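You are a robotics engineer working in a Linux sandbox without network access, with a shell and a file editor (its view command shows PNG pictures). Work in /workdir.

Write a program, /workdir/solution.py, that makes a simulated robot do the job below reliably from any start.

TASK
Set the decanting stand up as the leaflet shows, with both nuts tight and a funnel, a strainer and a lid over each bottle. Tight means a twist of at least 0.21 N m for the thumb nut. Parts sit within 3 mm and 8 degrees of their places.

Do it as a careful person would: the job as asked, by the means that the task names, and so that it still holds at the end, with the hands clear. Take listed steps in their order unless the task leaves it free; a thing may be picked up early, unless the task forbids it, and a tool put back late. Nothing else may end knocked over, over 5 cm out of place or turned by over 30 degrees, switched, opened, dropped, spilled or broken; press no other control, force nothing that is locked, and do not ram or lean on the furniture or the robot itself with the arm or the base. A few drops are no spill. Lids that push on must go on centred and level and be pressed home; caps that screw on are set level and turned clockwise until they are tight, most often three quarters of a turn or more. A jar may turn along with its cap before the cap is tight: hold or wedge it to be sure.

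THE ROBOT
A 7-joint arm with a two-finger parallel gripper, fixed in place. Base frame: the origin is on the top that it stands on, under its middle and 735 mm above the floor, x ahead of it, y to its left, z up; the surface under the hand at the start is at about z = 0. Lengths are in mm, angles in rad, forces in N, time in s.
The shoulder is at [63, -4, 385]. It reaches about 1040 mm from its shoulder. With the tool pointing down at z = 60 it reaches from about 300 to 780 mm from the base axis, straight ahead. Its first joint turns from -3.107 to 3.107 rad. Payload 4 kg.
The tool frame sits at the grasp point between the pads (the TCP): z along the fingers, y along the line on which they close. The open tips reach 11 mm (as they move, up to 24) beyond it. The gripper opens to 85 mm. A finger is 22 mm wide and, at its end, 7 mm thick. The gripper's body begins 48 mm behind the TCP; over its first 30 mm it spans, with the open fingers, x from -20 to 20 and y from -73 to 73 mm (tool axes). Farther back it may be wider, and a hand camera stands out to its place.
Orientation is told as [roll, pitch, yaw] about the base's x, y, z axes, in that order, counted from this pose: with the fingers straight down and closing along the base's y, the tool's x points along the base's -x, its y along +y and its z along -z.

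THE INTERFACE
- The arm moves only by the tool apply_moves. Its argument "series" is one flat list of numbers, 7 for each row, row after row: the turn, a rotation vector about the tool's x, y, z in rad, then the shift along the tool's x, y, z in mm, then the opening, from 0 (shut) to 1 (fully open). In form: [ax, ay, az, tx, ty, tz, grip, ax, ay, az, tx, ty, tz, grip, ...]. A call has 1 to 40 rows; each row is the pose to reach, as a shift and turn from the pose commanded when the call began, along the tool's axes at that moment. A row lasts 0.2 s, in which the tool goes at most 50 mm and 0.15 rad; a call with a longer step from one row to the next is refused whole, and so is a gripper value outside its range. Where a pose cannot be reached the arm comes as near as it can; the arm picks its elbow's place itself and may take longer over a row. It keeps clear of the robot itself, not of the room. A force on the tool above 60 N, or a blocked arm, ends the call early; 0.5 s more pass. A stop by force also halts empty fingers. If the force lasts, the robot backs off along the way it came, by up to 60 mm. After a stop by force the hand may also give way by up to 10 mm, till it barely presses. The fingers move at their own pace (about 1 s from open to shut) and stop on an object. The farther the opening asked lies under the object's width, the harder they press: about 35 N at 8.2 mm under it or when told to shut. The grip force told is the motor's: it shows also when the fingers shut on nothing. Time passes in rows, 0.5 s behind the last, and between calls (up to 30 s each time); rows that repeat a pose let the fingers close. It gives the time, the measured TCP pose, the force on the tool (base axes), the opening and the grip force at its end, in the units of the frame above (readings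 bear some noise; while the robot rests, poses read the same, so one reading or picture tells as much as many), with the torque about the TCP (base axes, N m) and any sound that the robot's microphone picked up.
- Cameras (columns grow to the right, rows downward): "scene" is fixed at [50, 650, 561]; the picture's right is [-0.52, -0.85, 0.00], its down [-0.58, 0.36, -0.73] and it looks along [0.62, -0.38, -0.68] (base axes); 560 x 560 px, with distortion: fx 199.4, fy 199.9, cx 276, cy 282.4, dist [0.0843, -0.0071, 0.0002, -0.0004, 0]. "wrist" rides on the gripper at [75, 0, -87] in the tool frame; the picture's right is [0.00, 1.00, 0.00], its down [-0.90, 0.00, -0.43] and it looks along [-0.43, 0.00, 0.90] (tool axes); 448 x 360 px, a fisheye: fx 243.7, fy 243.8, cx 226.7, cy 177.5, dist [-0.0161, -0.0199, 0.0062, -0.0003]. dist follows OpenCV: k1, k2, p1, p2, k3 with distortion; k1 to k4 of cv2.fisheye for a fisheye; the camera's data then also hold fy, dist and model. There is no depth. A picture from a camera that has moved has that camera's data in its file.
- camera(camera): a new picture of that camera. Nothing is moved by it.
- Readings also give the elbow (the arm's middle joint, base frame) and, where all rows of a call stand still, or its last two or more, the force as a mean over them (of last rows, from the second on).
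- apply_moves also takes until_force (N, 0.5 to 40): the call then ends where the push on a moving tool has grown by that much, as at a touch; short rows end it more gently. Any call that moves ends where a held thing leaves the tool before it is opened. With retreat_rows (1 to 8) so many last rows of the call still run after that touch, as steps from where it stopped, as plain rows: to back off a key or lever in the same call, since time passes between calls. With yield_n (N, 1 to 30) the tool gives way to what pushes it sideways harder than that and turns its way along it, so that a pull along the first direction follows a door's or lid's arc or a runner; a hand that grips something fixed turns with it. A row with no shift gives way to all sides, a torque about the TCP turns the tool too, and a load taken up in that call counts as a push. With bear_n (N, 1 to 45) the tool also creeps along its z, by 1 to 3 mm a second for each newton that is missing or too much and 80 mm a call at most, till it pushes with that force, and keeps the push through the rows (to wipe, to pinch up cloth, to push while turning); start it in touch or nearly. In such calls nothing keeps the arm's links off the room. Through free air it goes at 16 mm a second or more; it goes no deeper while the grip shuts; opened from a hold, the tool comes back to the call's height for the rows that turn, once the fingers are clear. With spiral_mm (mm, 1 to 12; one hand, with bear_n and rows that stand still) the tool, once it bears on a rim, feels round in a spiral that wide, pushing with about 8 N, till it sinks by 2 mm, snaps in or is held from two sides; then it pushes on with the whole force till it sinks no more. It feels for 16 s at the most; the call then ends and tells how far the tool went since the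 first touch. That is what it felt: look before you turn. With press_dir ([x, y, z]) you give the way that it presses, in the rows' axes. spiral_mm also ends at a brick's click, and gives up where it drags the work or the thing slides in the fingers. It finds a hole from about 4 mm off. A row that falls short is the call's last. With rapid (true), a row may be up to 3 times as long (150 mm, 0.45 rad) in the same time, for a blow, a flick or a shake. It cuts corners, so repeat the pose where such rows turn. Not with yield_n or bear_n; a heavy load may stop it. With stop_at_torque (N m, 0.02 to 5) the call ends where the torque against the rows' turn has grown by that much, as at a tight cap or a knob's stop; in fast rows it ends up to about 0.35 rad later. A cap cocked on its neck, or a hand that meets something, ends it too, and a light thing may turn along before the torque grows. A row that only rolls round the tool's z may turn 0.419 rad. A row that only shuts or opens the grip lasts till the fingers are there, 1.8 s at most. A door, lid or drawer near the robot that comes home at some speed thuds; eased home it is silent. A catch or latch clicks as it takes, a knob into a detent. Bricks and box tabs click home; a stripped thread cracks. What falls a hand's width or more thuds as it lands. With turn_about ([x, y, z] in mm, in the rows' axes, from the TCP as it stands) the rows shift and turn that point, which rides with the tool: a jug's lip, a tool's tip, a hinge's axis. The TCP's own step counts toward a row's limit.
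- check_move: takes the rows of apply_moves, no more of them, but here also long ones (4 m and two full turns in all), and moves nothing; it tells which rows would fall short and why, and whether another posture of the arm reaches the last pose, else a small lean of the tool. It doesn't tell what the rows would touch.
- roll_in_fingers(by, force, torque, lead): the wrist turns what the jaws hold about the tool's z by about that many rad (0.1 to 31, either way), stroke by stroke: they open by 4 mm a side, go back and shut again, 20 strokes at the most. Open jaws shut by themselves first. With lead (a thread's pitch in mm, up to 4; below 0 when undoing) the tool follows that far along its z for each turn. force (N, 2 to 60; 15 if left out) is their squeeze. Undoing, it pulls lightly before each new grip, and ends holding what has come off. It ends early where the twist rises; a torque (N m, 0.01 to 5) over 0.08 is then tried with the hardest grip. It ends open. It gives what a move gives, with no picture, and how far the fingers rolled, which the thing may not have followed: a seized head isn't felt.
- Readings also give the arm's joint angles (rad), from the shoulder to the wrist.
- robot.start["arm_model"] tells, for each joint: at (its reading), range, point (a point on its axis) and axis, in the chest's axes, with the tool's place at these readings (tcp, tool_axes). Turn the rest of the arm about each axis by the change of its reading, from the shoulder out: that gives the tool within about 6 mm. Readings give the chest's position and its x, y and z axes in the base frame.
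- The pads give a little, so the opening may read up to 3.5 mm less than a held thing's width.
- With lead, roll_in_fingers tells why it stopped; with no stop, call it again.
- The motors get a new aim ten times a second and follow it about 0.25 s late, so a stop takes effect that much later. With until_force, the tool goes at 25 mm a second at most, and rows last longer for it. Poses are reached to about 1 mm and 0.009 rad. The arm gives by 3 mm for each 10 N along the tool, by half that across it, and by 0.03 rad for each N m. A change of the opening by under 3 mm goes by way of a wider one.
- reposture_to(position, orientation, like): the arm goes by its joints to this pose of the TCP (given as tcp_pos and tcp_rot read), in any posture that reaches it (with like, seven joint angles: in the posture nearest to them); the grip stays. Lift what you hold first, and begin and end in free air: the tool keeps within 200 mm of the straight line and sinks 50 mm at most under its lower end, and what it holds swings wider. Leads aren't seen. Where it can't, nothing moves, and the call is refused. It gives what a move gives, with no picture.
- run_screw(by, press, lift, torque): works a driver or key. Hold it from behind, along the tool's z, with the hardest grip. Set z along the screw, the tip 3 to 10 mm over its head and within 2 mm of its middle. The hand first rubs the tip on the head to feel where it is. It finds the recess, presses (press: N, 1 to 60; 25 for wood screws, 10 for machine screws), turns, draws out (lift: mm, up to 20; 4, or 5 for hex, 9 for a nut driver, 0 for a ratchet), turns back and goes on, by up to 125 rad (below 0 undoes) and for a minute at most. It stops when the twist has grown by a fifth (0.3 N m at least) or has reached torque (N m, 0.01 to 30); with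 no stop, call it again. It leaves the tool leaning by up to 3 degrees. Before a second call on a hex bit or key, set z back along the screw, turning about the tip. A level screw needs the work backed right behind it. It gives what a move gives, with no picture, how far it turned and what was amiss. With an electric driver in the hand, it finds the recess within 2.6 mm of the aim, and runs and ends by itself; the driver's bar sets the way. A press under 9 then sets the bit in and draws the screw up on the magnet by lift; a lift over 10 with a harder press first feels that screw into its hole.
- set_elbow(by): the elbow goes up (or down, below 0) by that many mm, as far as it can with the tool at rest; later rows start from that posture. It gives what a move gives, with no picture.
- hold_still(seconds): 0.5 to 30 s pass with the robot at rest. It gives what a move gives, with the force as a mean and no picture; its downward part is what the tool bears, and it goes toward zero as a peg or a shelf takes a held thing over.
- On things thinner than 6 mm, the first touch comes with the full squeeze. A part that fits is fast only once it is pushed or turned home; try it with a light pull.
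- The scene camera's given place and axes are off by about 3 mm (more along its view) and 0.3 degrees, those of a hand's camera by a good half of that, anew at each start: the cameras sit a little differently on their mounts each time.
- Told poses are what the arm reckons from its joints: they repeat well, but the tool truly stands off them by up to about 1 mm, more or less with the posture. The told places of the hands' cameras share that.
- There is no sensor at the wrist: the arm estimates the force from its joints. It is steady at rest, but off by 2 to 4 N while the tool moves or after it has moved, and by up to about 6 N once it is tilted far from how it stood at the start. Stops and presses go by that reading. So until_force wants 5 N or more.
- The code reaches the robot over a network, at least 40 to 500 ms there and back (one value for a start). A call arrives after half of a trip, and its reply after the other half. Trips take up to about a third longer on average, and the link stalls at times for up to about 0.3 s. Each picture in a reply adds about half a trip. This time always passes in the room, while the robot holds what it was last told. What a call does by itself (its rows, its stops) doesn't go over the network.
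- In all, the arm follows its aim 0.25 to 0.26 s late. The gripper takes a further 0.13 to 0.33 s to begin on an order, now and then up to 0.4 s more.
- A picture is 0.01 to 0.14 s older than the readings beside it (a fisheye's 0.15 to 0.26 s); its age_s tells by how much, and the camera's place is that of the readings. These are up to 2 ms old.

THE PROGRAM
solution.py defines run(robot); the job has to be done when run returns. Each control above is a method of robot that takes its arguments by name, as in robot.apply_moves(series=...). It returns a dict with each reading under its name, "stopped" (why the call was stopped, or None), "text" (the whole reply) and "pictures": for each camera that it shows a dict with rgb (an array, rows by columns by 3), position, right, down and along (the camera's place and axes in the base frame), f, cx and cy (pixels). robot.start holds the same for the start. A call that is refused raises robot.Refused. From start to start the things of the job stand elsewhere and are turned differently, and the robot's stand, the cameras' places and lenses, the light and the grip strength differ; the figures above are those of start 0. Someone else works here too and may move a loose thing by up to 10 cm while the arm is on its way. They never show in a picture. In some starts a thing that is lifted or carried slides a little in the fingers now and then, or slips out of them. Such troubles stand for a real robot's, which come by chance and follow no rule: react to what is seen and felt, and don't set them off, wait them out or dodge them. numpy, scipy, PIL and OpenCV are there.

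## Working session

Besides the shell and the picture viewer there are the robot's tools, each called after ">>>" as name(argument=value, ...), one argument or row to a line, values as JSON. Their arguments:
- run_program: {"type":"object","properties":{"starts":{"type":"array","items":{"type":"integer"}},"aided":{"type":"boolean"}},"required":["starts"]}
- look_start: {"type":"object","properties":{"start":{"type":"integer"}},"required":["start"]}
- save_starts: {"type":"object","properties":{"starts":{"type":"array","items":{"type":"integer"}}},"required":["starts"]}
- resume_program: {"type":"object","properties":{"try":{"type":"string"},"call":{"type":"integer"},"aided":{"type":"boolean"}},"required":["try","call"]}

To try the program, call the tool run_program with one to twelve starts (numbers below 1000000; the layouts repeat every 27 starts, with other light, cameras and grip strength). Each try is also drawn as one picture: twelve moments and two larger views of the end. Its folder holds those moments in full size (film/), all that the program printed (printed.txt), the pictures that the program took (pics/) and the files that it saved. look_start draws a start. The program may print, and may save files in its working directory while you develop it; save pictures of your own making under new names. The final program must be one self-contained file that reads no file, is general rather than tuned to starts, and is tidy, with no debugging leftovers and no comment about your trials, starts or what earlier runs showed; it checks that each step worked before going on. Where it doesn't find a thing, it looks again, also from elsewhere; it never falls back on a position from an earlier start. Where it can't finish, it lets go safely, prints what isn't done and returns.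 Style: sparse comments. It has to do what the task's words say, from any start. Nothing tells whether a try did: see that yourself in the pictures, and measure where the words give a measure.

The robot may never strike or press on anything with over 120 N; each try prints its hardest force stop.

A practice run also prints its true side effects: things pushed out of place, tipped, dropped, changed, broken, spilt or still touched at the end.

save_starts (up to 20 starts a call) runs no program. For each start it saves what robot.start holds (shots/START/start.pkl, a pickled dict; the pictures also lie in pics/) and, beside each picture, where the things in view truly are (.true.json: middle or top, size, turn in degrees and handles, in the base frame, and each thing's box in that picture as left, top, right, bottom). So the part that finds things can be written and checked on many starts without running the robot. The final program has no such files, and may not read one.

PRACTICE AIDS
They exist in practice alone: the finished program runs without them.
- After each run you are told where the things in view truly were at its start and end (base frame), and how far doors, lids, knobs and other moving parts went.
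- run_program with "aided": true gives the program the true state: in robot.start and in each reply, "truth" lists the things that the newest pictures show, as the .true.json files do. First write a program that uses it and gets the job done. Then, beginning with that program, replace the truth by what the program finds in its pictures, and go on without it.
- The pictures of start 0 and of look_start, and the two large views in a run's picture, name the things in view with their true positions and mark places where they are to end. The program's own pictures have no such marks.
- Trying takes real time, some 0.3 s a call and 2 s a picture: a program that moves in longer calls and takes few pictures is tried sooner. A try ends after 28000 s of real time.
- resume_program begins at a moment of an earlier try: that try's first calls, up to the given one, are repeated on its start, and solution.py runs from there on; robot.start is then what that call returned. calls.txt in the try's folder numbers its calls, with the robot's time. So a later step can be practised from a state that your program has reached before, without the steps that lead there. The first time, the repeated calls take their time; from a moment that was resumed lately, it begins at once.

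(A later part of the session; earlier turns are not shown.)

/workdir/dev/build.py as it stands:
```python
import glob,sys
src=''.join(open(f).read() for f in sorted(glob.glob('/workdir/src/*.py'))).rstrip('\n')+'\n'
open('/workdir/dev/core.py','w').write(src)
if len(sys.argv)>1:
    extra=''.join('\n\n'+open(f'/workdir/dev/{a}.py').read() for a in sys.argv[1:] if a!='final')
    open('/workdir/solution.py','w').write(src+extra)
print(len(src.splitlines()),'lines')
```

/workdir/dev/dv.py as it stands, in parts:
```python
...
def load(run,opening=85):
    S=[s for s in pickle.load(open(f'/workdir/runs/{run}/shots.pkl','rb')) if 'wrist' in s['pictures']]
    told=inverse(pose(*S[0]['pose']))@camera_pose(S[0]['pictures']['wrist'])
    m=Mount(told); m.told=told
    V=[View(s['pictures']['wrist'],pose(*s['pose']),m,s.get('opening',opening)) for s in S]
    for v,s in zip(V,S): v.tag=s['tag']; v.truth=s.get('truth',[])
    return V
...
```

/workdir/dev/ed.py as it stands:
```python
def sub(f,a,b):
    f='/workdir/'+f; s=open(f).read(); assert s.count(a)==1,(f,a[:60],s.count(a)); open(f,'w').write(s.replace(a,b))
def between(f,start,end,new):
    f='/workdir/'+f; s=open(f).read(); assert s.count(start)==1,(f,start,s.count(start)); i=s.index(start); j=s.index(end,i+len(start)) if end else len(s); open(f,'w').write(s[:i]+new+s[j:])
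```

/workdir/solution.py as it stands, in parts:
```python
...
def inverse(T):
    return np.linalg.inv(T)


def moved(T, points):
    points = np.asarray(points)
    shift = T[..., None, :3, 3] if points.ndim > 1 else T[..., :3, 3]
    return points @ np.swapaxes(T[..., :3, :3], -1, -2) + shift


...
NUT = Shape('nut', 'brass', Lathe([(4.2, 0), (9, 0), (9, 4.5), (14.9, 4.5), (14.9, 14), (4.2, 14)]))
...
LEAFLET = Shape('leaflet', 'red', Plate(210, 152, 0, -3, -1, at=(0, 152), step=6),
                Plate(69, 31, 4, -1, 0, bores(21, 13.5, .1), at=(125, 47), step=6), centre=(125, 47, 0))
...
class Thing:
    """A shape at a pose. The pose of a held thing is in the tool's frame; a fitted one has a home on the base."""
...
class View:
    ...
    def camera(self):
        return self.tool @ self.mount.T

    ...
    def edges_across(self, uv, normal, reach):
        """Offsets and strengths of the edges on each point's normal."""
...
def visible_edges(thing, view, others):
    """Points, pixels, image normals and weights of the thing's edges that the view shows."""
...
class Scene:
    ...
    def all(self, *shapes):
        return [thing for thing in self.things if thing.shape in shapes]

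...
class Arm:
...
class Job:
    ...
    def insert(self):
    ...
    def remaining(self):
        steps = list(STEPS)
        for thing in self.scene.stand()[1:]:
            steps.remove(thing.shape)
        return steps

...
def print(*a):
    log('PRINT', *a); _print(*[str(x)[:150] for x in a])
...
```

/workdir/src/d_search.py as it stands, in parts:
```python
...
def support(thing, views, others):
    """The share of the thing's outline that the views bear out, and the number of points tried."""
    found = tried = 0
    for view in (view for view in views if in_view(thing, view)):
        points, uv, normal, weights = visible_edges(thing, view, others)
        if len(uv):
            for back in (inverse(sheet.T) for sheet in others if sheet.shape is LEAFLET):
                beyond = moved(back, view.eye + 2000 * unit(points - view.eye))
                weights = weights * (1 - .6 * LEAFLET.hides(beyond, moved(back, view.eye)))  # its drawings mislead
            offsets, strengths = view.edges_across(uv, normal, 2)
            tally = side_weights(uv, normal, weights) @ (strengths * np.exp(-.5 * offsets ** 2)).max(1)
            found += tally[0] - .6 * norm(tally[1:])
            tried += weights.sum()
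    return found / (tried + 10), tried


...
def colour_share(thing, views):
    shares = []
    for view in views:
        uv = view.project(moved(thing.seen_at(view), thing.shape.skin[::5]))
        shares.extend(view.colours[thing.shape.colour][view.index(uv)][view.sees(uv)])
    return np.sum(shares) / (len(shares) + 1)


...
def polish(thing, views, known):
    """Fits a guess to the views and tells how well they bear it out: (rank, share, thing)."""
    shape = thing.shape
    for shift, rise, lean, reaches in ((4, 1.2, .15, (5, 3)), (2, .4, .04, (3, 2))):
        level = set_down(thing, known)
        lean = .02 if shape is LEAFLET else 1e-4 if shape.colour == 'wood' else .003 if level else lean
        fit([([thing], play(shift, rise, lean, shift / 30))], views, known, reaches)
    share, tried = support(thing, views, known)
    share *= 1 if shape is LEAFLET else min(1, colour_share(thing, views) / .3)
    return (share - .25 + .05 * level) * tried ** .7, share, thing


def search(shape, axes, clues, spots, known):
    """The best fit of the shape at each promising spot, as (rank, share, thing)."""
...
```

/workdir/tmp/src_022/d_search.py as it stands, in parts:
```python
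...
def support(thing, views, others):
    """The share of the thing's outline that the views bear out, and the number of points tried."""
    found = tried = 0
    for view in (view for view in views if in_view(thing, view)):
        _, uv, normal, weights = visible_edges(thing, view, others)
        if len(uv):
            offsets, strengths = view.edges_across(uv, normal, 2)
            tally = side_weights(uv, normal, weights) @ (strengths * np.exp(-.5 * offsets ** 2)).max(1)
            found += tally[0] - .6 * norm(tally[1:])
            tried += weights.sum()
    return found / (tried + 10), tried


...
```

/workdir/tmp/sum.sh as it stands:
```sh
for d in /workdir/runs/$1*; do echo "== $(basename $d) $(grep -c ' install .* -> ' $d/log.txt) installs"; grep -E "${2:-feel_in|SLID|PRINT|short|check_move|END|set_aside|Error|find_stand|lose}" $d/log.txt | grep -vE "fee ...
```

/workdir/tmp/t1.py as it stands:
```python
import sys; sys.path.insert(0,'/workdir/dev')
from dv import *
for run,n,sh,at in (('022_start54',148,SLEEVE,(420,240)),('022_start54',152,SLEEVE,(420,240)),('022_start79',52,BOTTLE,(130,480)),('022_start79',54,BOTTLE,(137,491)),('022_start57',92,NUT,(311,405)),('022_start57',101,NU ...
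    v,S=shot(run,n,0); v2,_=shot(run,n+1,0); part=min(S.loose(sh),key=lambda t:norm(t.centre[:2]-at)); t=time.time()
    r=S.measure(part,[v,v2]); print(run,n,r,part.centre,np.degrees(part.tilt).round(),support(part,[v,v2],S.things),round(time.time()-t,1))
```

View /workdir/tmp/a.png

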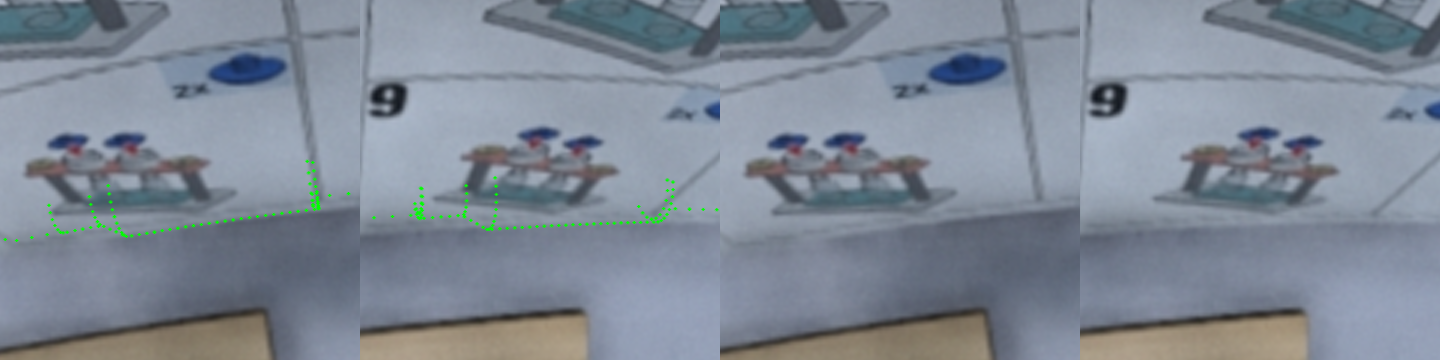

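```bash
cd /workdir; export OPENBLAS_NUM_THREADS=1; python3 - <<'E'
import sys; sys.path.insert(0,'dev')
from ed import *
between('src/d_search.py',"        points, uv, normal, weights = visible_edges(thing, view, others)\n        if len(uv):","            offsets, strengths = view.edges_across(uv, normal, 2)","""        _, uv, normal, weights = visible_edges(thing, view, others)
        if len(uv):
""")
sub('src/d_search.py',"""    share *= 1 if shape is LEAFLET else min(1, colour_share(thing, views) / .3)
""","""    share *= 1 if shape is LEAFLET else min(1, colour_share(thing, views) / .3)
    for sheet in (other for other in known if other.shape is LEAFLET):
        x, y, z = moved(inverse(sheet.T) @ thing.T, shape.skin[::9]).T
        share *= np.mean((abs(x) < 210) & (y > 0) & (z < -5)) < .08
""")
E
python3 dev/build.py; python3 tmp/t1.py | sed -n 1,4p
cat > dev/resume.py <<'E'

import base64 as _b64
def _restore(job):
    e = _pk.loads(_b64.b64decode(_STATE)); S = job.scene
    S.bench = e['bench']; S.things = [Thing(globals()[a], np.array(T), h, None if home is None else np.array(home)) for a, T, h, home in e['things']]
    S.bench = np.array(S.bench); S.confirmed = list(S.things); job.arm.mount.T = np.array(e['mount'])
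    job.tight = [t for t in S.all(NUT) if t.home is not None]
Job.survey = _restore
_ainit = Arm.__init__
def _ainit2(s, robot):
    robot.start = robot.camera(camera='wrist') | robot.hold_still(seconds=.5) | {'pictures': robot.r.camera(camera='wrist')['pictures']}; _ainit(s, robot)
Arm.__init__ = _ainit2
_rem = Job.remaining
def _adv(s, f=Job.advance):
    n = len(s.remaining()); f(s)
    if len(s.remaining()) < n:
        _S['done'] = _S.get('done', 0) + 1
        if _S['done'] >= _PARTS: s.remaining = lambda: []; s.final_check = lambda: None
Job.advance = _adv
E
cat > dev/mkresume.py <<'E'
"""mkresume RUN VIEW PARTS: solution.py that goes on from just before that view"""
import sys,pickle,base64,glob,subprocess
run,n,parts=sys.argv[1:4]
e=pickle.load(open(glob.glob(f'/workdir/runs/{run}*')[0]+f'/v/{n}.pkl','rb'))
st=dict(bench=e['bench'].tolist(),mount=e['mount'].tolist(),things=[(a,T.tolist(),h,None if o is None else o.tolist()) for a,T,h,o in e['things']])
subprocess.run(['python3','/workdir/dev/build.py','hook','resume'])
open('/workdir/solution.py','a').write(f"_PARTS = {parts}\n_STATE = {base64.b64encode(pickle.dumps(st))!r}\n")
print('call',e['call'])
E
grep -n 'reposture\|camera' runs/022_start76/calls.txt | sed -n '156,159p' | cut -c1-150; python3 dev/mkresume.py 022_start76 155 1
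```

```text
1768 lines
022_start54 148 True [425.47 227.99  36.35] 55.0 (np.float64(0.7289325228462775), np.float64(236.37195373968964)) 1.0
022_start54 152 True [425.49 228.16  36.7 ] 55.0 (np.float64(0.7189253643358988), np.float64(238.05678124098165)) 0.7
022_start79 52 False [120.39 479.02  27.08] 68.0 (np.float64(0.12720270004564208), np.float64(220.30550878908653)) 1.3
022_start79 54 False [136.77 491.63  14.52] 89.0 (np.float64(0.39877384938027594), np.float64(130.01046087494666)) 1.6
541:541 1233.5 s camera
545:545 1238.3 s camera
588:588 1287.6 s camera
592:592 1292.4 s camera
1768 lines
call 541
```

>>> resume_program(
  try="022_start76",
  call=545,
  aided=true,
)

```text
start 76: the program ran to its end; ended at 1299 s after 30 calls; force stops 0; side effects: none; picture: runs/023_start76/film.png
truly, at the start (base frame, mm): steel stand base middle [336.0, 313.0, 70.0], turned 52.0 degrees; bottle nest middle [130.0, 252.0, 16.0], turned 0.0 degrees; funnel bar middle [85.0, 335.0, 21.0], turned 0.0 degrees; spacer sleeve middle [160.0, 412.0, 59.0], turned 0.0 degrees; open frosted bottle middle [502.0, 391.0, 48.0], turned 32.0 degrees; cup funnel middle [650.0, 106.0, 31.0], turned -179.0 degrees; strainer cup middle [587.0, 432.0, 23.0], turned -29.0 degrees; dust lid middle [768.0, 222.0, 11.0], turned 124.0 degrees; spacer sleeve middle [100.0, 412.0, 59.0], turned 0.0 degrees; open frosted bottle middle [615.0, 251.0, 48.0], turned -84.0 degrees; cup funnel middle [486.0, 103.0, 31.0], turned -153.0 degrees; strainer cup middle [724.0, 461.0, 15.0], turned 7.0 degrees; dust lid middle [326.0, 130.0, 11.0], turned 80.0 degrees; thumb nut middle [-106.0, 393.0, 7.0], turned 33.0 degrees; thumb nut middle [-21.0, 436.0, 15.0], turned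 -107.0 degrees; second decanting stand parts board middle [595.0, 330.0, 25.0], turned 0.0 degrees
truly, at the end (base frame, mm): steel stand base middle [336.0, 313.0, 70.0], turned 53.0 degrees; bottle nest middle [336.0, 313.0, 18.0], turned -127.0 degrees; funnel bar middle [335.0, 313.0, 120.0], turned -127.0 degrees; spacer sleeve middle [286.0, 248.0, 65.0], turned -26.0 degrees; open frosted bottle middle [354.0, 338.0, 54.0], turned 148.0 degrees; cup funnel middle [650.0, 106.0, 31.0], turned -179.0 degrees; strainer cup middle [587.0, 432.0, 23.0], turned -29.0 degrees; dust lid middle [768.0, 222.0, 11.0], turned 124.0 degrees; spacer sleeve middle [385.0, 377.0, 65.0], turned -25.0 degrees; open frosted bottle middle [317.0, 288.0, 54.0], turned -51.0 degrees; cup funnel middle [486.0, 103.0, 31.0], turned -153.0 degrees; strainer cup middle [724.0, 461.0, 15.0], turned 7.0 degrees; dust lid middle [326.0, 130.0, 11.0], turned 80.0 degrees; thumb nut middle [286.0, 247.0, 138.0], turned -21.0 degrees; thumb nut middle [386.0, 378.0, 138.0], turned -115.0 degrees; second decanting stand parts board middle [595.0, 330.0, 25.0], turned 0.0 degrees
Not done: tighten a nut.
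```

```bash
cd /workdir; cut -c1-190 runs/023_start76/log.txt | sed -E 's/  +/ /g'
```

```text
[1034 c2 t0] hold_still None [-64.0, 408.3, 76.5] F [-1.5, 0.6, -2.2]
[1043 c4 t1243] reposture_to None [249.9, 374.2, 385.2] F [-0.6, 0.9, -2.4]
[1051 c8 t1258] measure nut@[-80. 460. 7.] [v0 v1] -> True nut@[-79.4 458.9 6.8] 0.79
[1064 c16 t1274] take nut@[-79.4 458.9 6.8] [v0 v1] plan1.7 -> None tool [-78.9 458.7 50.2]t0 o27.7 lean0 q[1.806, 0.927, -0.089, 1.742, 0.161, 0.478, -0.136]
[1073 c19 t1279] weigh_up v3 -> None [-0.1 -0.1 25.5]t0 0.68 [-0.3 -0.1 0. ]
[1073 c19 t1279] track_stand [v3] -> 0.70 [335.5 312.6 -0.3] 52.3
[1082 c21 t1286] feel_in [385.7 377.5 156.5]t0 8 3 -> True nut 0.3 err [-0.3 0.1 -0.3]
[1094 c28 t1297] track_stand [v4 v5] -> 0.74 [335.3 312.5 -0.3] 52.3
[1094 c28 t1297] at_home nut@[385.3 377.4 138. ] [v4 v5] -> True nut@[386. 377.6 138. ] 0.63[0.7 0.2 0. ] 0.65[0.8 0.3 0.1]
[1094 c28 t1297] install nut -> None 
[1095 c29 t1299] PRINT Not done: tighten a nut.
[1095 c29 t1299] END cpu 5 MB 149
```

```bash
cd /workdir; python3 dev/build.py hook
```

```text
1768 lines
```

>>> run_program(
  starts=[81,82,84,92,93,95,99,100,102,104,106],
  aided=true,
)

```text
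start 81: the program ran to its end; ended at 1352 s after 473 calls; force stops 0; side effects: none; picture: runs/024_start81/film.png
truly, at the start (base frame, mm): steel stand base middle [422.0, 105.0, 70.0], turned -44.0 degrees; bottle nest middle [199.0, 157.0, 16.0], turned -45.0 degrees; funnel bar middle [226.0, 247.0, 21.0], turned -45.0 degrees; spacer sleeve middle [334.0, 249.0, 59.0], turned -45.0 degrees; open frosted bottle middle [555.0, -343.0, 40.0], turned 8.0 degrees; cup funnel middle [468.0, -158.0, 39.0], turned -101.0 degrees; strainer cup middle [705.0, -124.0, 23.0], turned -31.0 degrees; dust lid middle [314.0, -95.0, 11.0], turned 133.0 degrees; spacer sleeve middle [291.0, 291.0, 59.0], turned -45.0 degrees; open frosted bottle middle [352.0, 12.0, 40.0], turned -140.0 degrees; cup funnel middle [557.0, -194.0, 39.0], turned 24.0 degrees; strainer cup middle [483.0, -352.0, 15.0], turned -41.0 degrees; dust lid middle [359.0, -177.0, 11.0], turned 56.0 degrees; thumb nut middle [95.0, 281.0, 15.0], turned -132.0 degrees; thumb nut middle [263.0, 416.0, 7.0], turned -69.0 degrees; decanting stand leaflet middle [540.0, 269.0, 133.0], turned -47.0 degrees
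truly, at the end (base frame, mm): steel stand base middle [422.0, 104.0, 70.0], turned -44.0 degrees; bottle nest middle [422.0, 104.0, 18.0], turned -44.0 degrees; funnel bar middle [422.0, 104.0, 120.0], turned -44.0 degrees; spacer sleeve middle [362.0, 162.0, 65.0], turned -108.0 degrees; cup funnel middle [400.0, 126.0, 115.0], turned -95.0 degrees; strainer cup middle [400.0, 127.0, 141.0], turned -25.0 degrees; dust lid middle [401.0, 127.0, 160.0], turned 90.0 degrees; open frosted bottle middle [400.0, 125.0, 54.0], turned -154.0 degrees; cup funnel middle [444.0, 83.0, 115.0], turned 30.0 degrees; strainer cup middle [444.0, 82.0, 141.0], turned -5.0 degrees; dust lid middle [444.0, 81.0, 160.0], turned 122.0 degrees; thumb nut middle [363.0, 161.0, 131.0], turned 61.0 degrees; thumb nut middle [481.0, 47.0, 131.0], turned -100.0 degrees; decanting stand leaflet middle [540.0, 269.0, 133.0], turned -47.0 degrees; second decanting stand parts board middle [583.0, -117.0, 25.0], turned -45.0 degrees; first decanting stand parts board middle [223.0, 244.0, 12.0], turned -45.0 degrees
Setback: the lid was not gripped as planned
The stand is set up.

start 82: the program ran to its end; ended at 1244 s after 475 calls; force stops 0; side effects: none; picture: runs/024_start82/film.png
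truly, at the start (base frame, mm): steel stand base middle [327.0, 310.0, 70.0], turned -4.0 degrees; bottle nest middle [130.0, 252.0, 16.0], turned 0.0 degrees; funnel bar middle [85.0, 335.0, 21.0], turned 0.0 degrees; spacer sleeve middle [160.0, 412.0, 59.0], turned 0.0 degrees; open frosted bottle middle [663.0, 517.0, 40.0], turned -170.0 degrees; cup funnel middle [546.0, 384.0, 39.0], turned 45.0 degrees; strainer cup middle [567.0, 130.0, 15.0], turned 32.0 degrees; dust lid middle [306.0, 411.0, 11.0], turned -152.0 degrees; spacer sleeve middle [100.0, 412.0, 59.0], turned 0.0 degrees; open frosted bottle middle [478.0, 441.0, 48.0], turned 94.0 degrees; cup funnel middle [337.0, 175.0, 31.0], turned -119.0 degrees; strainer cup middle [703.0, 380.0, 23.0], turned 76.0 degrees; dust lid middle [705.0, 66.0, 11.0], turned 150.0 degrees; thumb nut middle [214.0, 438.0, 8.0], turned 105.0 degrees; thumb nut middle [-88.0, 344.0, 7.0], turned 86.0 degrees; second decanting stand parts board middle [595.0, 330.0, 25.0], turned 0.0 degrees
truly, at the end (base frame, mm): steel stand base middle [327.0, 310.0, 70.0], turned -4.0 degrees; bottle nest middle [328.0, 311.0, 18.0], turned -4.0 degrees; funnel bar middle [328.0, 311.0, 120.0], turned -4.0 degrees; spacer sleeve middle [246.0, 316.0, 65.0], turned -64.0 degrees; open frosted bottle middle [359.0, 309.0, 54.0], turned 5.0 degrees; cup funnel middle [359.0, 309.0, 115.0], turned 32.0 degrees; strainer cup middle [297.0, 313.0, 141.0], turned 49.0 degrees; dust lid middle [297.0, 313.0, 160.0], turned 174.0 degrees; spacer sleeve middle [410.0, 305.0, 65.0], turned 6.0 degrees; open frosted bottle middle [297.0, 313.0, 54.0], turned 70.0 degrees; cup funnel middle [298.0, 313.0, 115.0], turned -134.0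 degrees; dust lid middle [360.0, 309.0, 160.0], turned -154.0 degrees; thumb nut middle [246.0, 316.0, 131.0], turned -49.0 degrees; thumb nut middle [409.0, 305.0, 131.0], turned 132.0 degrees; second decanting stand parts board middle [595.0, 330.0, 25.0], turned 0.0 degrees; decanting stand leaflet middle [404.0, 573.0, 133.0], turned -1.0 degrees
The stand is set up.

start 84: the program ran to its end; ended at 1033 s after 502 calls; force stops 0; side effects: none; picture: runs/024_start84/film.png
truly, at the start (base frame, mm): steel stand base middle [465.0, -9.0, 70.0], turned -48.0 degrees; bottle nest middle [270.0, 86.0, 16.0], turned -45.0 degrees; funnel bar middle [297.0, 177.0, 21.0], turned -45.0 degrees; spacer sleeve middle [404.0, 178.0, 59.0], turned -45.0 degrees; open frosted bottle middle [622.0, -64.0, 48.0], turned 13.0 degrees; cup funnel middle [733.0, -143.0, 39.0], turned -27.0 degrees; strainer cup middle [797.0, -179.0, 23.0], turned -128.0 degrees; dust lid middle [690.0, -420.0, 11.0], turned 165.0 degrees; spacer sleeve middle [362.0, 221.0, 59.0], turned -45.0 degrees; open frosted bottle middle [581.0, 19.0, 40.0], turned -165.0 degrees; cup funnel middle [398.0, -284.0, 31.0], turned 171.0 degrees; strainer cup middle [427.0, -189.0, 15.0], turned 13.0 degrees; dust lid middle [354.0, -115.0, 11.0], turned 149.0 degrees; thumb nut middle [294.0, -43.0, 7.0], turned -127.0 degrees; thumb nut middle [415.0, 343.0, 7.0], turned 71.0 degrees; second decanting stand parts board middle [654.0, -187.0, 25.0], turned -45.0 degrees
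truly, at the end (base frame, mm): steel stand base middle [464.0, -9.0, 70.0], turned -48.0 degrees; bottle nest middle [465.0, -9.0, 18.0], turned -48.0 degrees; funnel bar middle [465.0, -8.0, 120.0], turned -48.0 degrees; spacer sleeve middle [410.0, 52.0, 65.0], turned -113.0 degrees; open frosted bottle middle [486.0, -31.0, 54.0], turned 15.0 degrees; cup funnel middle [733.0, -143.0, 39.0], turned -27.0 degrees; strainer cup middle [797.0, -179.0, 23.0], turned -128.0 degrees; dust lid middle [690.0, -420.0, 11.0], turned 165.0 degrees; spacer sleeve middle [519.0, -69.0, 65.0], turned -53.0 degrees; open frosted bottle middle [445.0, 14.0, 54.0], turned 177.0 degrees; cup funnel middle [398.0, -284.0, 31.0], turned 171.0 degrees; strainer cup middle [427.0, -189.0, 15.0], turned 13.0 degrees; thumb nut middle [409.0, 52.0, 131.0], turned -99.0 degrees; thumb nut middle [522.0, -68.0, 141.0], turned -128.0 degrees; second decanting stand parts board middle [654.0, -187.0, 25.0], turned -45.0 degrees; decanting stand leaflet middle [625.0, 190.0, 133.0], turned -43.0 degrees
Setback: the nut slipped out of the fingers
Setback: the nut slipped out of the fingers
Setback: the nut is not seated
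Setback: the nut is not seated
Setback: the nut is not seated
Setback: the nut is not seated
Setback: the nut is not seated
Setback: the nut is not seated
Setback: the nut cannot be set down as it is held
Stopped, as the nut cannot be set down as it is held.
Not done: fit a nut, fit a funnel, fit a funnel, fit a strainer, fit a strainer, fit a lid, fit a lid, tighten a nut.

start 92: the program ran to its end; ended at 1262 s after 468 calls; force stops 0; side effects: none; picture: runs/024_start92/film.png
truly, at the start (base frame, mm): steel stand base middle [234.0, 359.0, 70.0], turned -170.0 degrees; bottle nest middle [205.0, 206.0, 8.0], turned 37.0 degrees; funnel bar middle [-15.0, 304.0, 21.0], turned -1.0 degrees; spacer sleeve middle [62.0, 379.0, 59.0], turned -1.0 degrees; open frosted bottle middle [425.0, 54.0, 40.0], turned -77.0 degrees; cup funnel middle [446.0, 123.0, 31.0], turned 147.0 degrees; strainer cup middle [538.0, 333.0, 23.0], turned 133.0 degrees; dust lid middle [444.0, 353.0, 19.0], turned 126.0 degrees; spacer sleeve middle [2.0, 380.0, 59.0], turned -1.0 degrees; open frosted bottle middle [553.0, 140.0, 40.0], turned 76.0 degrees; cup funnel middle [620.0, 442.0, 31.0], turned -18.0 degrees; strainer cup middle [612.0, 345.0, 23.0], turned 115.0 degrees; dust lid middle [373.0, 162.0, 11.0], turned -109.0 degrees; thumb nut middle [-80.0, 448.0, 7.0], turned -88.0 degrees; thumb nut middle [-118.0, 381.0, 15.0], turned -22.0 degrees
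truly, at the end (base frame, mm): steel stand base middle [234.0, 359.0, 70.0], turned -170.0 degrees; bottle nest middle [234.0, 359.0, 18.0], turned 10.0 degrees; funnel bar middle [234.0, 359.0, 120.0], turned 11.0 degrees; open frosted bottle middle [204.0, 354.0, 54.0], turned -56.0 degrees; cup funnel middle [204.0, 354.0, 115.0], turned 168.0 degrees; strainer cup middle [204.0, 354.0, 141.0], turned 164.0 degrees; dust lid middle [203.0, 354.0, 160.0], turned 127.0 degrees; open frosted bottle middle [265.0, 366.0, 54.0], turned 106.0 degrees; cup funnel middle [265.0, 365.0, 115.0], turned -18.0 degrees; dust lid middle [265.0, 364.0, 160.0], turned -59.0 degrees; thumb nut middle [153.0, 344.0, 131.0], turned -141.0 degrees; thumb nut middle [314.0, 374.0, 131.0], turned -135.0 degrees; decanting stand leaflet middle [281.0, 576.0, 133.0], turned 0.0 degrees; second decanting stand parts board middle [494.0, 330.0, 25.0], turned 0.0 degrees; first decanting stand parts board middle [-15.0, 299.0, 12.0], turned -1.0 degrees
Setback: the nut was not gripped as planned
The stand is set up.

start 93: the program ran to its end; ended at 1405 s after 542 calls; force stops 0; side effects: none; picture: runs/024_start93/film.png
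truly, at the start (base frame, mm): steel stand base middle [375.0, 300.0, 70.0], turned 0.0 degrees; bottle nest middle [180.0, 202.0, 16.0], turned 0.0 degrees; funnel bar middle [135.0, 285.0, 21.0], turned 0.0 degrees; spacer sleeve middle [210.0, 362.0, 59.0], turned 0.0 degrees; open frosted bottle middle [798.0, 304.0, 14.0], turned 84.0 degrees; cup funnel middle [539.0, 332.0, 39.0], turned 101.0 degrees; strainer cup middle [772.0, 174.0, 20.0], turned 50.0 degrees; dust lid middle [375.0, 175.0, 11.0], turned 133.0 degrees; spacer sleeve middle [150.0, 362.0, 59.0], turned 0.0 degrees; open frosted bottle middle [471.0, 385.0, 40.0], turned 85.0 degrees; cup funnel middle [664.0, 113.0, 31.0], turned -120.0 degrees; strainer cup middle [523.0, 194.0, 23.0], turned 121.0 degrees; dust lid middle [645.0, 229.0, 19.0], turned -31.0 degrees; thumb nut middle [43.0, 381.0, 15.0], turned 169.0 degrees; thumb nut middle [87.0, 481.0, 7.0], turned -161.0 degrees; decanting stand leaflet middle [362.0, 527.0, 133.0], turned 2.0 degrees
truly, at the end (base frame, mm): steel stand base middle [375.0, 301.0, 70.0], turned 1.0 degrees; bottle nest middle [376.0, 301.0, 18.0], turned -179.0 degrees; funnel bar middle [376.0, 301.0, 120.0], turned 0.0 degrees; spacer sleeve middle [294.0, 300.0, 65.0], turned -57.0 degrees; open frosted bottle middle [407.0, 302.0, 54.0], turned -155.0 degrees; cup funnel middle [346.0, 301.0, 115.0], turned 93.0 degrees; dust lid middle [346.0, 301.0, 160.0], turned 124.0 degrees; spacer sleeve middle [457.0, 302.0, 65.0], turned 0.0 degrees; open frosted bottle middle [345.0, 301.0, 54.0], turned 66.0 degrees; cup funnel middle [407.0, 302.0, 115.0], turned -100.0 degrees; strainer cup middle [346.0, 301.0, 141.0], turned 122.0 degrees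; dust lid middle [408.0, 302.0, 160.0], turned -40.0 degrees; thumb nut middle [293.0, 300.0, 131.0], turned 68.0 degrees; thumb nut middle [457.0, 301.0, 131.0], turned 107.0 degrees; decanting stand leaflet middle [362.0, 527.0, 133.0], turned 2.0 degrees; second decanting stand parts board middle [638.0, 285.0, 25.0], turned 2.0 degrees
Setback: the bottle cannot be set down as it is held
The stand is set up.

start 95: the program ran to its end; ended at 1252 s after 524 calls; force stops 0; side effects: none; picture: runs/024_start95/film.png
truly, at the start (base frame, mm): steel stand base middle [392.0, 296.0, 70.0], turned -3.0 degrees; bottle nest middle [180.0, 202.0, 16.0], turned 0.0 degrees; funnel bar middle [135.0, 285.0, 21.0], turned 0.0 degrees; spacer sleeve middle [210.0, 362.0, 59.0], turned 0.0 degrees; open frosted bottle middle [405.0, 142.0, 40.0], turned -101.0 degrees; cup funnel middle [570.0, 104.0, 31.0], turned 138.0 degrees; strainer cup middle [437.0, 201.0, 15.0], turned -112.0 degrees; dust lid middle [787.0, 420.0, 15.0], turned -20.0 degrees; spacer sleeve middle [150.0, 362.0, 59.0], turned 0.0 degrees; open frosted bottle middle [591.0, 368.0, 48.0], turned -160.0 degrees; cup funnel middle [740.0, 46.0, 31.0], turned -39.0 degrees; strainer cup middle [665.0, 468.0, 15.0], turned 122.0 degrees; dust lid middle [650.0, 102.0, 11.0], turned 141.0 degrees; thumb nut middle [74.0, 488.0, 7.0], turned -111.0 degrees; thumb nut middle [15.0, 397.0, 12.0], turned 66.0 degrees; second decanting stand parts board middle [688.0, 290.0, 25.0], turned 1.0 degrees
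truly, at the end (base frame, mm): steel stand base middle [392.0, 296.0, 70.0], turned -3.0 degrees; bottle nest middle [393.0, 297.0, 18.0], turned 177.0 degrees; funnel bar middle [392.0, 296.0, 120.0], turned -3.0 degrees; spacer sleeve middle [311.0, 300.0, 65.0], turned -62.0 degrees; open frosted bottle middle [362.0, 299.0, 54.0], turned -94.0 degrees; cup funnel middle [361.0, 298.0, 115.0], turned 156.0 degrees; dust lid middle [424.0, 297.0, 160.0], turned -5.0 degrees; spacer sleeve middle [474.0, 293.0, 65.0], turned -3.0 degrees; open frosted bottle middle [424.0, 295.0, 54.0], turned -169.0 degrees; cup funnel middle [423.0, 295.0, 115.0], turned -18.0 degrees; dust lid middle [362.0, 298.0, 160.0], turned 157.0 degrees; thumb nut middle [310.0, 300.0, 131.0], turned -166.0 degrees; thumb nut middle [474.0, 293.0, 131.0], turned 24.0 degrees; decanting stand leaflet middle [374.0, 529.0, 133.0], turned 1.0 degrees; first decanting stand parts board middle [135.0, 280.0, 12.0], turned 0.0 degrees
Setback: the nest slipped out of the fingers
The stand is set up.

start 99: the program ran to its end; ended at 1156 s after 456 calls; force stops 0; side effects: none; picture: runs/024_start99/film.png
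truly, at the start (base frame, mm): steel stand base middle [337.0, 328.0, 70.0], turned 2.0 degrees; bottle nest middle [159.0, 144.0, 8.0], turned 77.0 degrees; funnel bar middle [64.0, 342.0, 21.0], turned 2.0 degrees; spacer sleeve middle [137.0, 421.0, 59.0], turned 2.0 degrees; open frosted bottle middle [777.0, 348.0, 40.0], turned -168.0 degrees; cup funnel middle [565.0, 254.0, 39.0], turned 104.0 degrees; strainer cup middle [470.0, 170.0, 15.0], turned 44.0 degrees; dust lid middle [355.0, 224.0, 11.0], turned 163.0 degrees; spacer sleeve middle [77.0, 419.0, 59.0], turned 2.0 degrees; open frosted bottle middle [476.0, 384.0, 48.0], turned 111.0 degrees; cup funnel middle [701.0, 233.0, 39.0], turned 74.0 degrees; strainer cup middle [626.0, 123.0, 15.0], turned 18.0 degrees; dust lid middle [793.0, 225.0, 11.0], turned -177.0 degrees; thumb nut middle [11.0, 393.0, 15.0], turned -112.0 degrees; thumb nut middle [80.0, 509.0, 7.0], turned -39.0 degrees; decanting stand leaflet middle [355.0, 577.0, 133.0], turned 1.0 degrees
truly, at the end (base frame, mm): steel stand base middle [337.0, 328.0, 70.0], turned 2.0 degrees; bottle nest middle [337.0, 328.0, 18.0], turned -178.0 degrees; funnel bar middle [337.0, 328.0, 120.0], turned 2.0 degrees; spacer sleeve middle [255.0, 325.0, 65.0], turned -66.0 degrees; open frosted bottle middle [368.0, 330.0, 54.0], turned 164.0 degrees; cup funnel middle [306.0, 327.0, 115.0], turned 106.0 degrees; dust lid middle [305.0, 327.0, 160.0], turned -125.0 degrees; spacer sleeve middle [419.0, 331.0, 65.0], turned 3.0 degrees; open frosted bottle middle [307.0, 327.0, 54.0], turned 104.0 degrees; cup funnel middle [369.0, 330.0, 115.0], turned 86.0 degrees; dust lid middle [368.0, 330.0, 160.0], turned -145.0 degrees;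 thumb nut middle [255.0, 324.0, 131.0], turned 144.0 degrees; thumb nut middle [419.0, 331.0, 131.0], turned -139.0 degrees; decanting stand leaflet middle [355.0, 577.0, 133.0], turned 1.0 degrees; first decanting stand parts board middle [64.0, 337.0, 12.0], turned 2.0 degrees; second decanting stand parts board middle [595.0, 330.0, 25.0], turned 0.0 degrees
The stand is set up.

start 100: the program ran to its end; ended at 1223 s after 488 calls; force stops 0; side effects: none; picture: runs/024_start100/film.png
truly, at the start (base frame, mm): steel stand base middle [373.0, 334.0, 70.0], turned 2.0 degrees; bottle nest middle [434.0, 202.0, 8.0], turned 14.0 degrees; funnel bar middle [110.0, 286.0, 21.0], turned 3.0 degrees; spacer sleeve middle [181.0, 366.0, 59.0], turned 3.0 degrees; open frosted bottle middle [535.0, 132.0, 40.0], turned 146.0 degrees; cup funnel middle [303.0, 428.0, 31.0], turned 145.0 degrees; strainer cup middle [644.0, 220.0, 23.0], turned -154.0 degrees; dust lid middle [683.0, 377.0, 20.0], turned 90.0 degrees; spacer sleeve middle [121.0, 363.0, 59.0], turned 3.0 degrees; open frosted bottle middle [628.0, 390.0, 22.0], turned 171.0 degrees; cup funnel middle [708.0, 541.0, 31.0], turned 171.0 degrees; strainer cup middle [774.0, 351.0, 20.0], turned -73.0 degrees; dust lid middle [835.0, 250.0, 11.0], turned 18.0 degrees; thumb nut middle [101.0, 563.0, 7.0], turned 143.0 degrees; thumb nut middle [275.0, 226.0, 7.0], turned -102.0 degrees; decanting stand leaflet middle [388.0, 584.0, 133.0], turned 0.0 degrees
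truly, at the end (base frame, mm): steel stand base middle [373.0, 334.0, 70.0], turned 2.0 degrees; bottle nest middle [374.0, 334.0, 18.0], turned 2.0 degrees; funnel bar middle [374.0, 334.0, 120.0], turned 2.0 degrees; spacer sleeve middle [292.0, 331.0, 65.0], turned -55.0 degrees; open frosted bottle middle [343.0, 333.0, 54.0], turned 158.0 degrees; cup funnel middle [343.0, 334.0, 115.0], turned 117.0 degrees; strainer cup middle [343.0, 334.0, 141.0], turned -141.0 degrees; dust lid middle [343.0, 334.0, 160.0], turned 92.0 degrees; spacer sleeve middle [455.0, 337.0, 65.0], turned 5.0 degrees; open frosted bottle middle [405.0, 335.0, 54.0], turned -48.0 degrees; cup funnel middle [405.0, 336.0, 115.0], turned 143.0 degrees; strainer cup middle [405.0, 337.0, 141.0], turned -39.0 degrees; dust lid middle [406.0, 337.0, 160.0], turned 69.0 degrees; thumb nut middle [455.0, 337.0, 131.0], turned 52.0 degrees; thumb nut middle [291.0, 331.0, 131.0], turned -102.0 degrees; decanting stand leaflet middle [388.0, 584.0, 133.0], turned 0.0 degrees
Setback: the nut was not gripped as planned
The stand is set up.

start 102: the program ran to its end; ended at 1215 s after 446 calls; force stops 0; side effects: none; picture: runs/024_start102/film.png
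truly, at the start (base frame, mm): steel stand base middle [332.0, 249.0, 70.0], turned 83.0 degrees; bottle nest middle [217.0, 213.0, 8.0], turned 102.0 degrees; funnel bar middle [35.0, 335.0, 21.0], turned 0.0 degrees; spacer sleeve middle [110.0, 412.0, 59.0], turned 0.0 degrees; open frosted bottle middle [476.0, 260.0, 48.0], turned 81.0 degrees; cup funnel middle [488.0, 161.0, 31.0], turned -8.0 degrees; strainer cup middle [556.0, 215.0, 21.0], turned -128.0 degrees; dust lid middle [215.0, 314.0, 11.0], turned -176.0 degrees; spacer sleeve middle [50.0, 412.0, 59.0], turned 0.0 degrees; open frosted bottle middle [690.0, 179.0, 40.0], turned -52.0 degrees; cup funnel middle [646.0, 414.0, 39.0], turned 127.0 degrees; strainer cup middle [566.0, 366.0, 23.0], turned -170.0 degrees; dust lid middle [549.0, 466.0, 15.0], turned 98.0 degrees; thumb nut middle [-45.0, 507.0, 7.0], turned -151.0 degrees; thumb nut middle [-134.0, 348.0, 7.0], turned -2.0 degrees; second decanting stand parts board middle [534.0, 338.0, 25.0], turned 0.0 degrees
truly, at the end (base frame, mm): steel stand base middle [331.0, 249.0, 70.0], turned 82.0 degrees; bottle nest middle [332.0, 249.0, 18.0], turned 82.0 degrees; funnel bar middle [332.0, 249.0, 120.0], turned -98.0 degrees; open frosted bottle middle [337.0, 280.0, 54.0], turned 94.0 degrees; cup funnel middle [328.0, 219.0, 115.0], turned 46.0 degrees; strainer cup middle [328.0, 219.0, 141.0], turned -12.0 degrees; dust lid middle [327.0, 219.0, 160.0], turned -174.0 degrees; spacer sleeve middle [343.0, 330.0, 65.0], turned -78.0 degrees; open frosted bottle middle [328.0, 219.0, 54.0], turned -9.0 degrees; cup funnel middle [337.0, 281.0, 115.0], turned 139.0 degrees; dust lid middle [337.0, 279.0, 160.0], turned 60.0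 degrees; thumb nut middle [320.0, 168.0, 131.0], turned 153.0 degrees; thumb nut middle [342.0, 330.0, 131.0], turned -128.0 degrees; second decanting stand parts board middle [534.0, 338.0, 25.0], turned 0.0 degrees; decanting stand leaflet middle [275.0, 577.0, 133.0], turned 2.0 degrees
The stand is set up.

start 104: the program ran to its end; ended at 1287 s after 493 calls; force stops 0; side effects: none; picture: runs/024_start104/film.png
truly, at the start (base frame, mm): steel stand base middle [340.0, 280.0, 70.0], turned 0.0 degrees; bottle nest middle [325.0, 64.0, 8.0], turned 148.0 degrees; funnel bar middle [85.0, 285.0, 21.0], turned 0.0 degrees; spacer sleeve middle [160.0, 362.0, 59.0], turned 0.0 degrees; open frosted bottle middle [779.0, 232.0, 40.0], turned -177.0 degrees; cup funnel middle [510.0, 328.0, 39.0], turned 145.0 degrees; strainer cup middle [726.0, 196.0, 20.0], turned -5.0 degrees; dust lid middle [501.0, 121.0, 11.0], turned -30.0 degrees; spacer sleeve middle [100.0, 362.0, 59.0], turned 0.0 degrees; open frosted bottle middle [582.0, 335.0, 48.0], turned 43.0 degrees; cup funnel middle [361.0, 371.0, 31.0], turned 131.0 degrees; strainer cup middle [369.0, 182.0, 15.0], turned 79.0 degrees; dust lid middle [686.0, 79.0, 11.0], turned -88.0 degrees; thumb nut middle [55.0, 495.0, 7.0], turned 67.0 degrees; thumb nut middle [162.0, 230.0, 15.0], turned 22.0 degrees; decanting stand leaflet middle [389.0, 527.0, 133.0], turned 3.0 degrees
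truly, at the end (base frame, mm): steel stand base middle [340.0, 280.0, 70.0], turned 0.0 degrees; bottle nest middle [340.0, 280.0, 18.0], turned 180.0 degrees; funnel bar middle [339.0, 280.0, 120.0], turned 0.0 degrees; spacer sleeve middle [257.0, 280.0, 65.0], turned -56.0 degrees; open frosted bottle middle [372.0, 280.0, 54.0], turned 144.0 degrees; cup funnel middle [371.0, 280.0, 115.0], turned 134.0 degrees; strainer cup middle [371.0, 280.0, 141.0], turned 1.0 degrees; dust lid middle [308.0, 281.0, 160.0], turned -24.0 degrees; spacer sleeve middle [422.0, 279.0, 65.0], turned 0.0 degrees; open frosted bottle middle [310.0, 281.0, 54.0], turned 13.0 degrees; cup funnel middle [309.0, 281.0, 115.0], turned 101.0 degrees; strainer cup middle [308.0, 281.0, 141.0], turned 159.0 degrees; dust lid middle [370.0, 279.0, 160.0], turned -39.0 degrees; thumb nut middle [422.0, 280.0, 131.0], turned 31.0 degrees; thumb nut middle [258.0, 280.0, 131.0], turned -95.0 degrees; second decanting stand parts board middle [595.0, 280.0, 25.0], turned 0.0 degrees
Setback: the nut was not gripped as planned
The stand is set up.

start 106: the program ran to its end; ended at 1278 s after 445 calls; force stops 0; side effects: none; picture: runs/024_start106/film.png
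truly, at the start (base frame, mm): steel stand base middle [284.0, 311.0, 70.0], turned 0.0 degrees; bottle nest middle [80.0, 252.0, 16.0], turned 0.0 degrees; funnel bar middle [35.0, 335.0, 21.0], turned 0.0 degrees; spacer sleeve middle [110.0, 412.0, 59.0], turned 0.0 degrees; open frosted bottle middle [401.0, 144.0, 40.0], turned -115.0 degrees; cup funnel middle [547.0, 476.0, 31.0], turned 134.0 degrees; strainer cup middle [671.0, 113.0, 15.0], turned 72.0 degrees; dust lid middle [707.0, 452.0, 11.0], turned -68.0 degrees; spacer sleeve middle [50.0, 412.0, 59.0], turned 0.0 degrees; open frosted bottle middle [649.0, 556.0, 40.0], turned 44.0 degrees; cup funnel middle [504.0, 341.0, 39.0], turned 103.0 degrees; strainer cup middle [432.0, 397.0, 23.0], turned 153.0 degrees; dust lid middle [289.0, 183.0, 11.0], turned 70.0 degrees; thumb nut middle [-146.0, 279.0, 7.0], turned -141.0 degrees; thumb nut middle [-60.0, 512.0, 7.0], turned -96.0 degrees; second decanting stand parts board middle [545.0, 330.0, 25.0], turned 0.0 degrees
truly, at the end (base frame, mm): steel stand base middle [284.0, 310.0, 70.0], turned 0.0 degrees; bottle nest middle [285.0, 311.0, 18.0], turned 0.0 degrees; funnel bar middle [285.0, 310.0, 120.0], turned 0.0 degrees; spacer sleeve middle [202.0, 311.0, 65.0], turned -60.0 degrees; open frosted bottle middle [254.0, 311.0, 54.0], turned -115.0 degrees; cup funnel middle [316.0, 311.0, 115.0], turned 154.0 degrees; strainer cup middle [316.0, 310.0, 141.0], turned 102.0 degrees; dust lid middle [316.0, 310.0, 160.0], turned -9.0 degrees; spacer sleeve middle [366.0, 309.0, 65.0], turned -2.0 degrees; open frosted bottle middle [315.0, 310.0, 54.0], turned 34.0 degrees; cup funnel middle [254.0, 311.0, 115.0], turned 92.0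 degrees; dust lid middle [254.0, 311.0, 160.0], turned 60.0 degrees; thumb nut middle [366.0, 310.0, 131.0], turned -37.0 degrees; thumb nut middle [202.0, 311.0, 131.0], turned 122.0 degrees; decanting stand leaflet middle [280.0, 569.0, 133.0], turned -1.0 degrees; first decanting stand parts board middle [35.0, 330.0, 12.0], turned 0.0 degrees
The stand is set up.
```

```bash
cd /workdir; sh tmp/sum.sh 024_start84 'PRINT|lose|measure nut|set_aside|take nut|at_home nut|weigh|feel_in.*nut|check_move' 150 | grep -A60 -m1 'measure nut' | head -48; for s in 81 92 100 104; do grep -B2 -m1 'not gripped' runs/024_start$s/log.txt | sed -E 's/  +/ /g' | cut -c1-150; done
```

```text
c197 measure nut@[294.2 -42.6 7. ] [v57 v58] -> True nut@[294.4 -42.7 6.9] 0.80
c205 take nut@[294.4 -42.7 6.9] [v57 v58] plan2.2 -> None tool [295.9 -46.1 51.8]t11 o30.0 lean11 q[-0.611, 0.867, -0.271, 2.443, -0.792, -0.063, -0.1
c207 PRINT Setback: the nut slipped out of the fingers
c207 lose nut@[ 0.1 0. 20.3] [411.8 48.5 194.4] -> None 
c217 measure nut@[432.2 140. 13.2]T43 [v62 v63] -> True nut@[432.9 139. 12. ]T44 0.49
c221 measure nut@[432.9 139. 12. ]T44 [v64 v65] -> True nut@[436.2 135.9 13.1]T50 0.52
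c230 take nut@[436.2 135.9 13.1]T50 [v64 v65] plan5.9 -> None tool [446.4 131.2 59.7]t20 o29.6 lean45 q[0.209, 0.995, -0.208, 1.611, 0.236, 0.908, 1.5
c233 weigh_up v67 -> None [17.9 0.3 22.9]t57 0.45 SLID
c236 weigh_up v68 -> None [17.2 0.1 25.2]t56 0.50 SLID
c239 feelt56 8 3 -> True nut 8.7 1.6 err [-0.1 1.1 -2.7]
c246 at_home nut@[409.9 51.9 138. ] [v69 v70] -> True nut@[410. 51.8 138. ] 0.66[ 0.1 -0.1 0.2] 0.69[ 0.3 -0. 1.5]
c267 at_home nut@[409.6 51.9 131. ] [v72 v73] -> True nut@[409.7 51.9 131. ] 0.73[ 0. -0. 0.1] 0.72[ 0.1 -0. 0.7]
c271 measure nut@[414.7 343.2 7. ] [v74 v75] -> True nut@[414.8 342.9 7.1] 0.73
c279 take nut@[414.8 342.9 7.1] [v74 v75] plan2.6 -> None tool [413.3 347.3 52.7]t11 o29.6 lean11 q[0.812, 0.988, -0.115, 1.576, 0.412, 0.723, 0.712]
c281 PRINT Setback: the nut slipped out of the fingers
c281 lose nut@[ 0.4 0. 20.7] [517.4 -65.6 218.1] -> None 
c291 measure nut@[588. -4.5 7. ] [v79 v80] -> True nut@[588.4 -0.7 6.7] 0.55
c299 take nut@[588.4 -0.7 6.7] [v79 v80] plan1.0 -> None tool [589.4 -0.4 50.7]t0 o30.0 lean0 q[0.099, 0.984, 0.175, 1.555, -0.251, 0.625, 0.208]
c302 weigh_up v82 -> None [-3. -0. 30.7]t3 0.62 SLID
c305 weigh_up v83 -> None [-3. 0.1 30.7]t3 0.62 [-0. 0.1 0. ]
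c314 at_home nut@[520.1 -69.1 138. ] [v84 v85] -> False nut@[520.4 -69.3 127.9] 0.46[ 0.8 -0.3 -0.1] 0.69[ 0.3 -0.2 -10.1]
c318 at_home nut@[520.4 -69.3 138. ] [v86 v87] -> False nut@[520.5 -69.6 128.1] 0.49[-0. -0.6 -0.1] 0.71[ 0.1 -0.4 -9.9]
c318 PRINT Setback: the nut is not seated
c325 measure nut@[520.5 -69.6 128.1] [v88 v89] -> True nut@[520. -69.2 126.7]T3 0.71
c333 take nut@[520. -69.2 126.7]T3 [v88 v89] plan1.9 -> None tool [521.2 -69.3 174.7]t3 o29.2 lean0 q[-0.002, 0.682, 0.229, 1.712, -0.194, 0.813, 0.19
c336 weigh_up v91 -> None [ 0.2 -0.1 30. ]t0 0.58 [ 0.1 -0.1 0.1]
c338 feelt0 8 3 -> True nut -8.5! err [0.4 0.1 8.5]
c345 at_home nut@[520.2 -68.9 138. ] [v92 v93] -> False nut@[520.4 -69.3 127.7] 0.45[ 0.7 -0.4 -0.1] 0.69[ 0.2 -0.4 -10.3]
c349 at_home nut@[520.3 -68.9 138. ] [v94 v95] -> False nut@[520.3 -69.2 127.9] 0.49[ 0. -0.7 -0.1] 0.71[ 0. -0.3 -10.1]
c349 PRINT Setback: the nut is not seated
c356 measure nut@[520.3 -69.2 127.9] [v96 v97] -> True nut@[520.3 -69.3 127.4]T2 0.71
c364 take nut@[520.3 -69.3 127.4]T2 [v96 v97] plan1.9 -> None tool [521.5 -69.6 175.5]t1 o27.6 lean0 q[-0.023, 0.67, 0.199, 1.731, -0.173, 0.782, 0.17
c367 weigh_up v99 -> None [-0.1 -0.1 30.3]t0 0.49 [ 0.3 -0.1 0.2]
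c369 feelt0 8 3 -> True nut -8.3! err [0.5 0.1 8.3]
c376 at_home nut@[520.5 -68.5 138. ] [v100 v101] -> False nut@[520.5 -68.6 128.1] 0.47[ 0.3 -0.3 -0.1] 0.72[ 0. -0.1 -9.9]
c380 at_home nut@[520.5 -69.1 138. ] [v102 v103] -> False nut@[520.1 -69.1 127.6] 0.50[-0.5 -0.3 -0.2] 0.71[ -0.4 -0. -10.4]
c380 PRINT Setback: the nut is not seated
c387 measure nut@[520.1 -69.1 127.6] [v104 v105] -> True nut@[519.9 -68.8 126.7]T2 0.72
c395 take nut@[519.9 -68.8 126.7]T2 [v104 v105] plan1.9 -> None tool [520.9 -69.4 175.2]t2 o27.9 lean0 q[-0.042, 0.672, 0.176, 1.724, -0.161, 0.792, 0
c398 weigh_up v107 -> None [-0.3 -0.1 30.5]t0 0.59 [ 0. -0.1 0.1]
c400 feelt0 8 3 -> True nut -8.3! err [-0. 0. 8.3]
c407 at_home nut@[520.1 -68.9 138. ] [v108 v109] -> False nut@[520.3 -69. 128.2] 0.47[ 0.5 -0.2 -0.1] 0.73[ 0.3 -0.1 -9.8]
c411 at_home nut@[520.6 -68.8 138. ] [v110 v111] -> False nut@[520.4 -68.8 127.2] 0.49[-0.4 -0.4 -0.2] 0.72[ -0.2 -0. -10.8]
c411 PRINT Setback: the nut is not seated
c418 measure nut@[520.4 -68.8 127.2] [v112 v113] -> True nut@[520. -68.7 126.9]T2 0.72
c426 take nut@[520. -68.7 126.9]T2 [v112 v113] plan1.9 -> None tool [520.1 -69.3 175.3]t1 o30.0 lean0 q[-0.061, 0.667, 0.15, 1.735, -0.143, 0.777, 0.1
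c429 weigh_up v115 -> None [ 0. -0.2 30.3]t0 0.59 [-0.2 -0.2 0.1]
c431 feelt0 8 3 -> True nut -8.3! err [0.2 0.2 8.3]
[1979 c400 t1217] measure lid@[313.9 -94.9 11. ] [v102 v103] -> True lid@[313.7 -95.4 10.7] 0.70
[2002 c409 t1236] lose lid@[314.1 -95. 10.7] -> None 
[2002 c409 t1236] take lid@[313.7 -95.4 10.7] [v102 v103] plan0.8 SETBACK the lid was not gripped as planned
[1061 c248 t690] measure nut@[-117.7 380.1 15. ] [v67 v68] -> True nut@[-118.5 381. 15. ] 0.72
[1074 c257 t707] lose nut@[-118.4 381. 15. ] -> None 
[1074 c257 t707] take nut@[-118.5 381. 15. ] [v67 v68] plan2.5 SETBACK the nut was not gripped as planned
[ 642 c201 t368] measure nut@[275.4 226.8 7. ] [v58 v59] -> True nut@[276.2 226.6 6.9] 0.82
[ 654 c210 t381] lose nut@[275.7 226.7 6.9] -> None 
[ 654 c210 t381] take nut@[276.2 226.6 6.9] [v58 v59] plan1.6 SETBACK the nut was not gripped as planned
[ 674 c206 t403] measure nut@[161.8 230.2 15. ] [v57 v58] -> True nut@[161.7 229.7 15.1] 0.73
[ 688 c215 t421] lose nut@[161.8 229.7 15.1] -> None 
[ 688 c215 t421] take nut@[161.7 229.7 15.1] [v57 v58] plan1.9 SETBACK the nut was not gripped as planned
```

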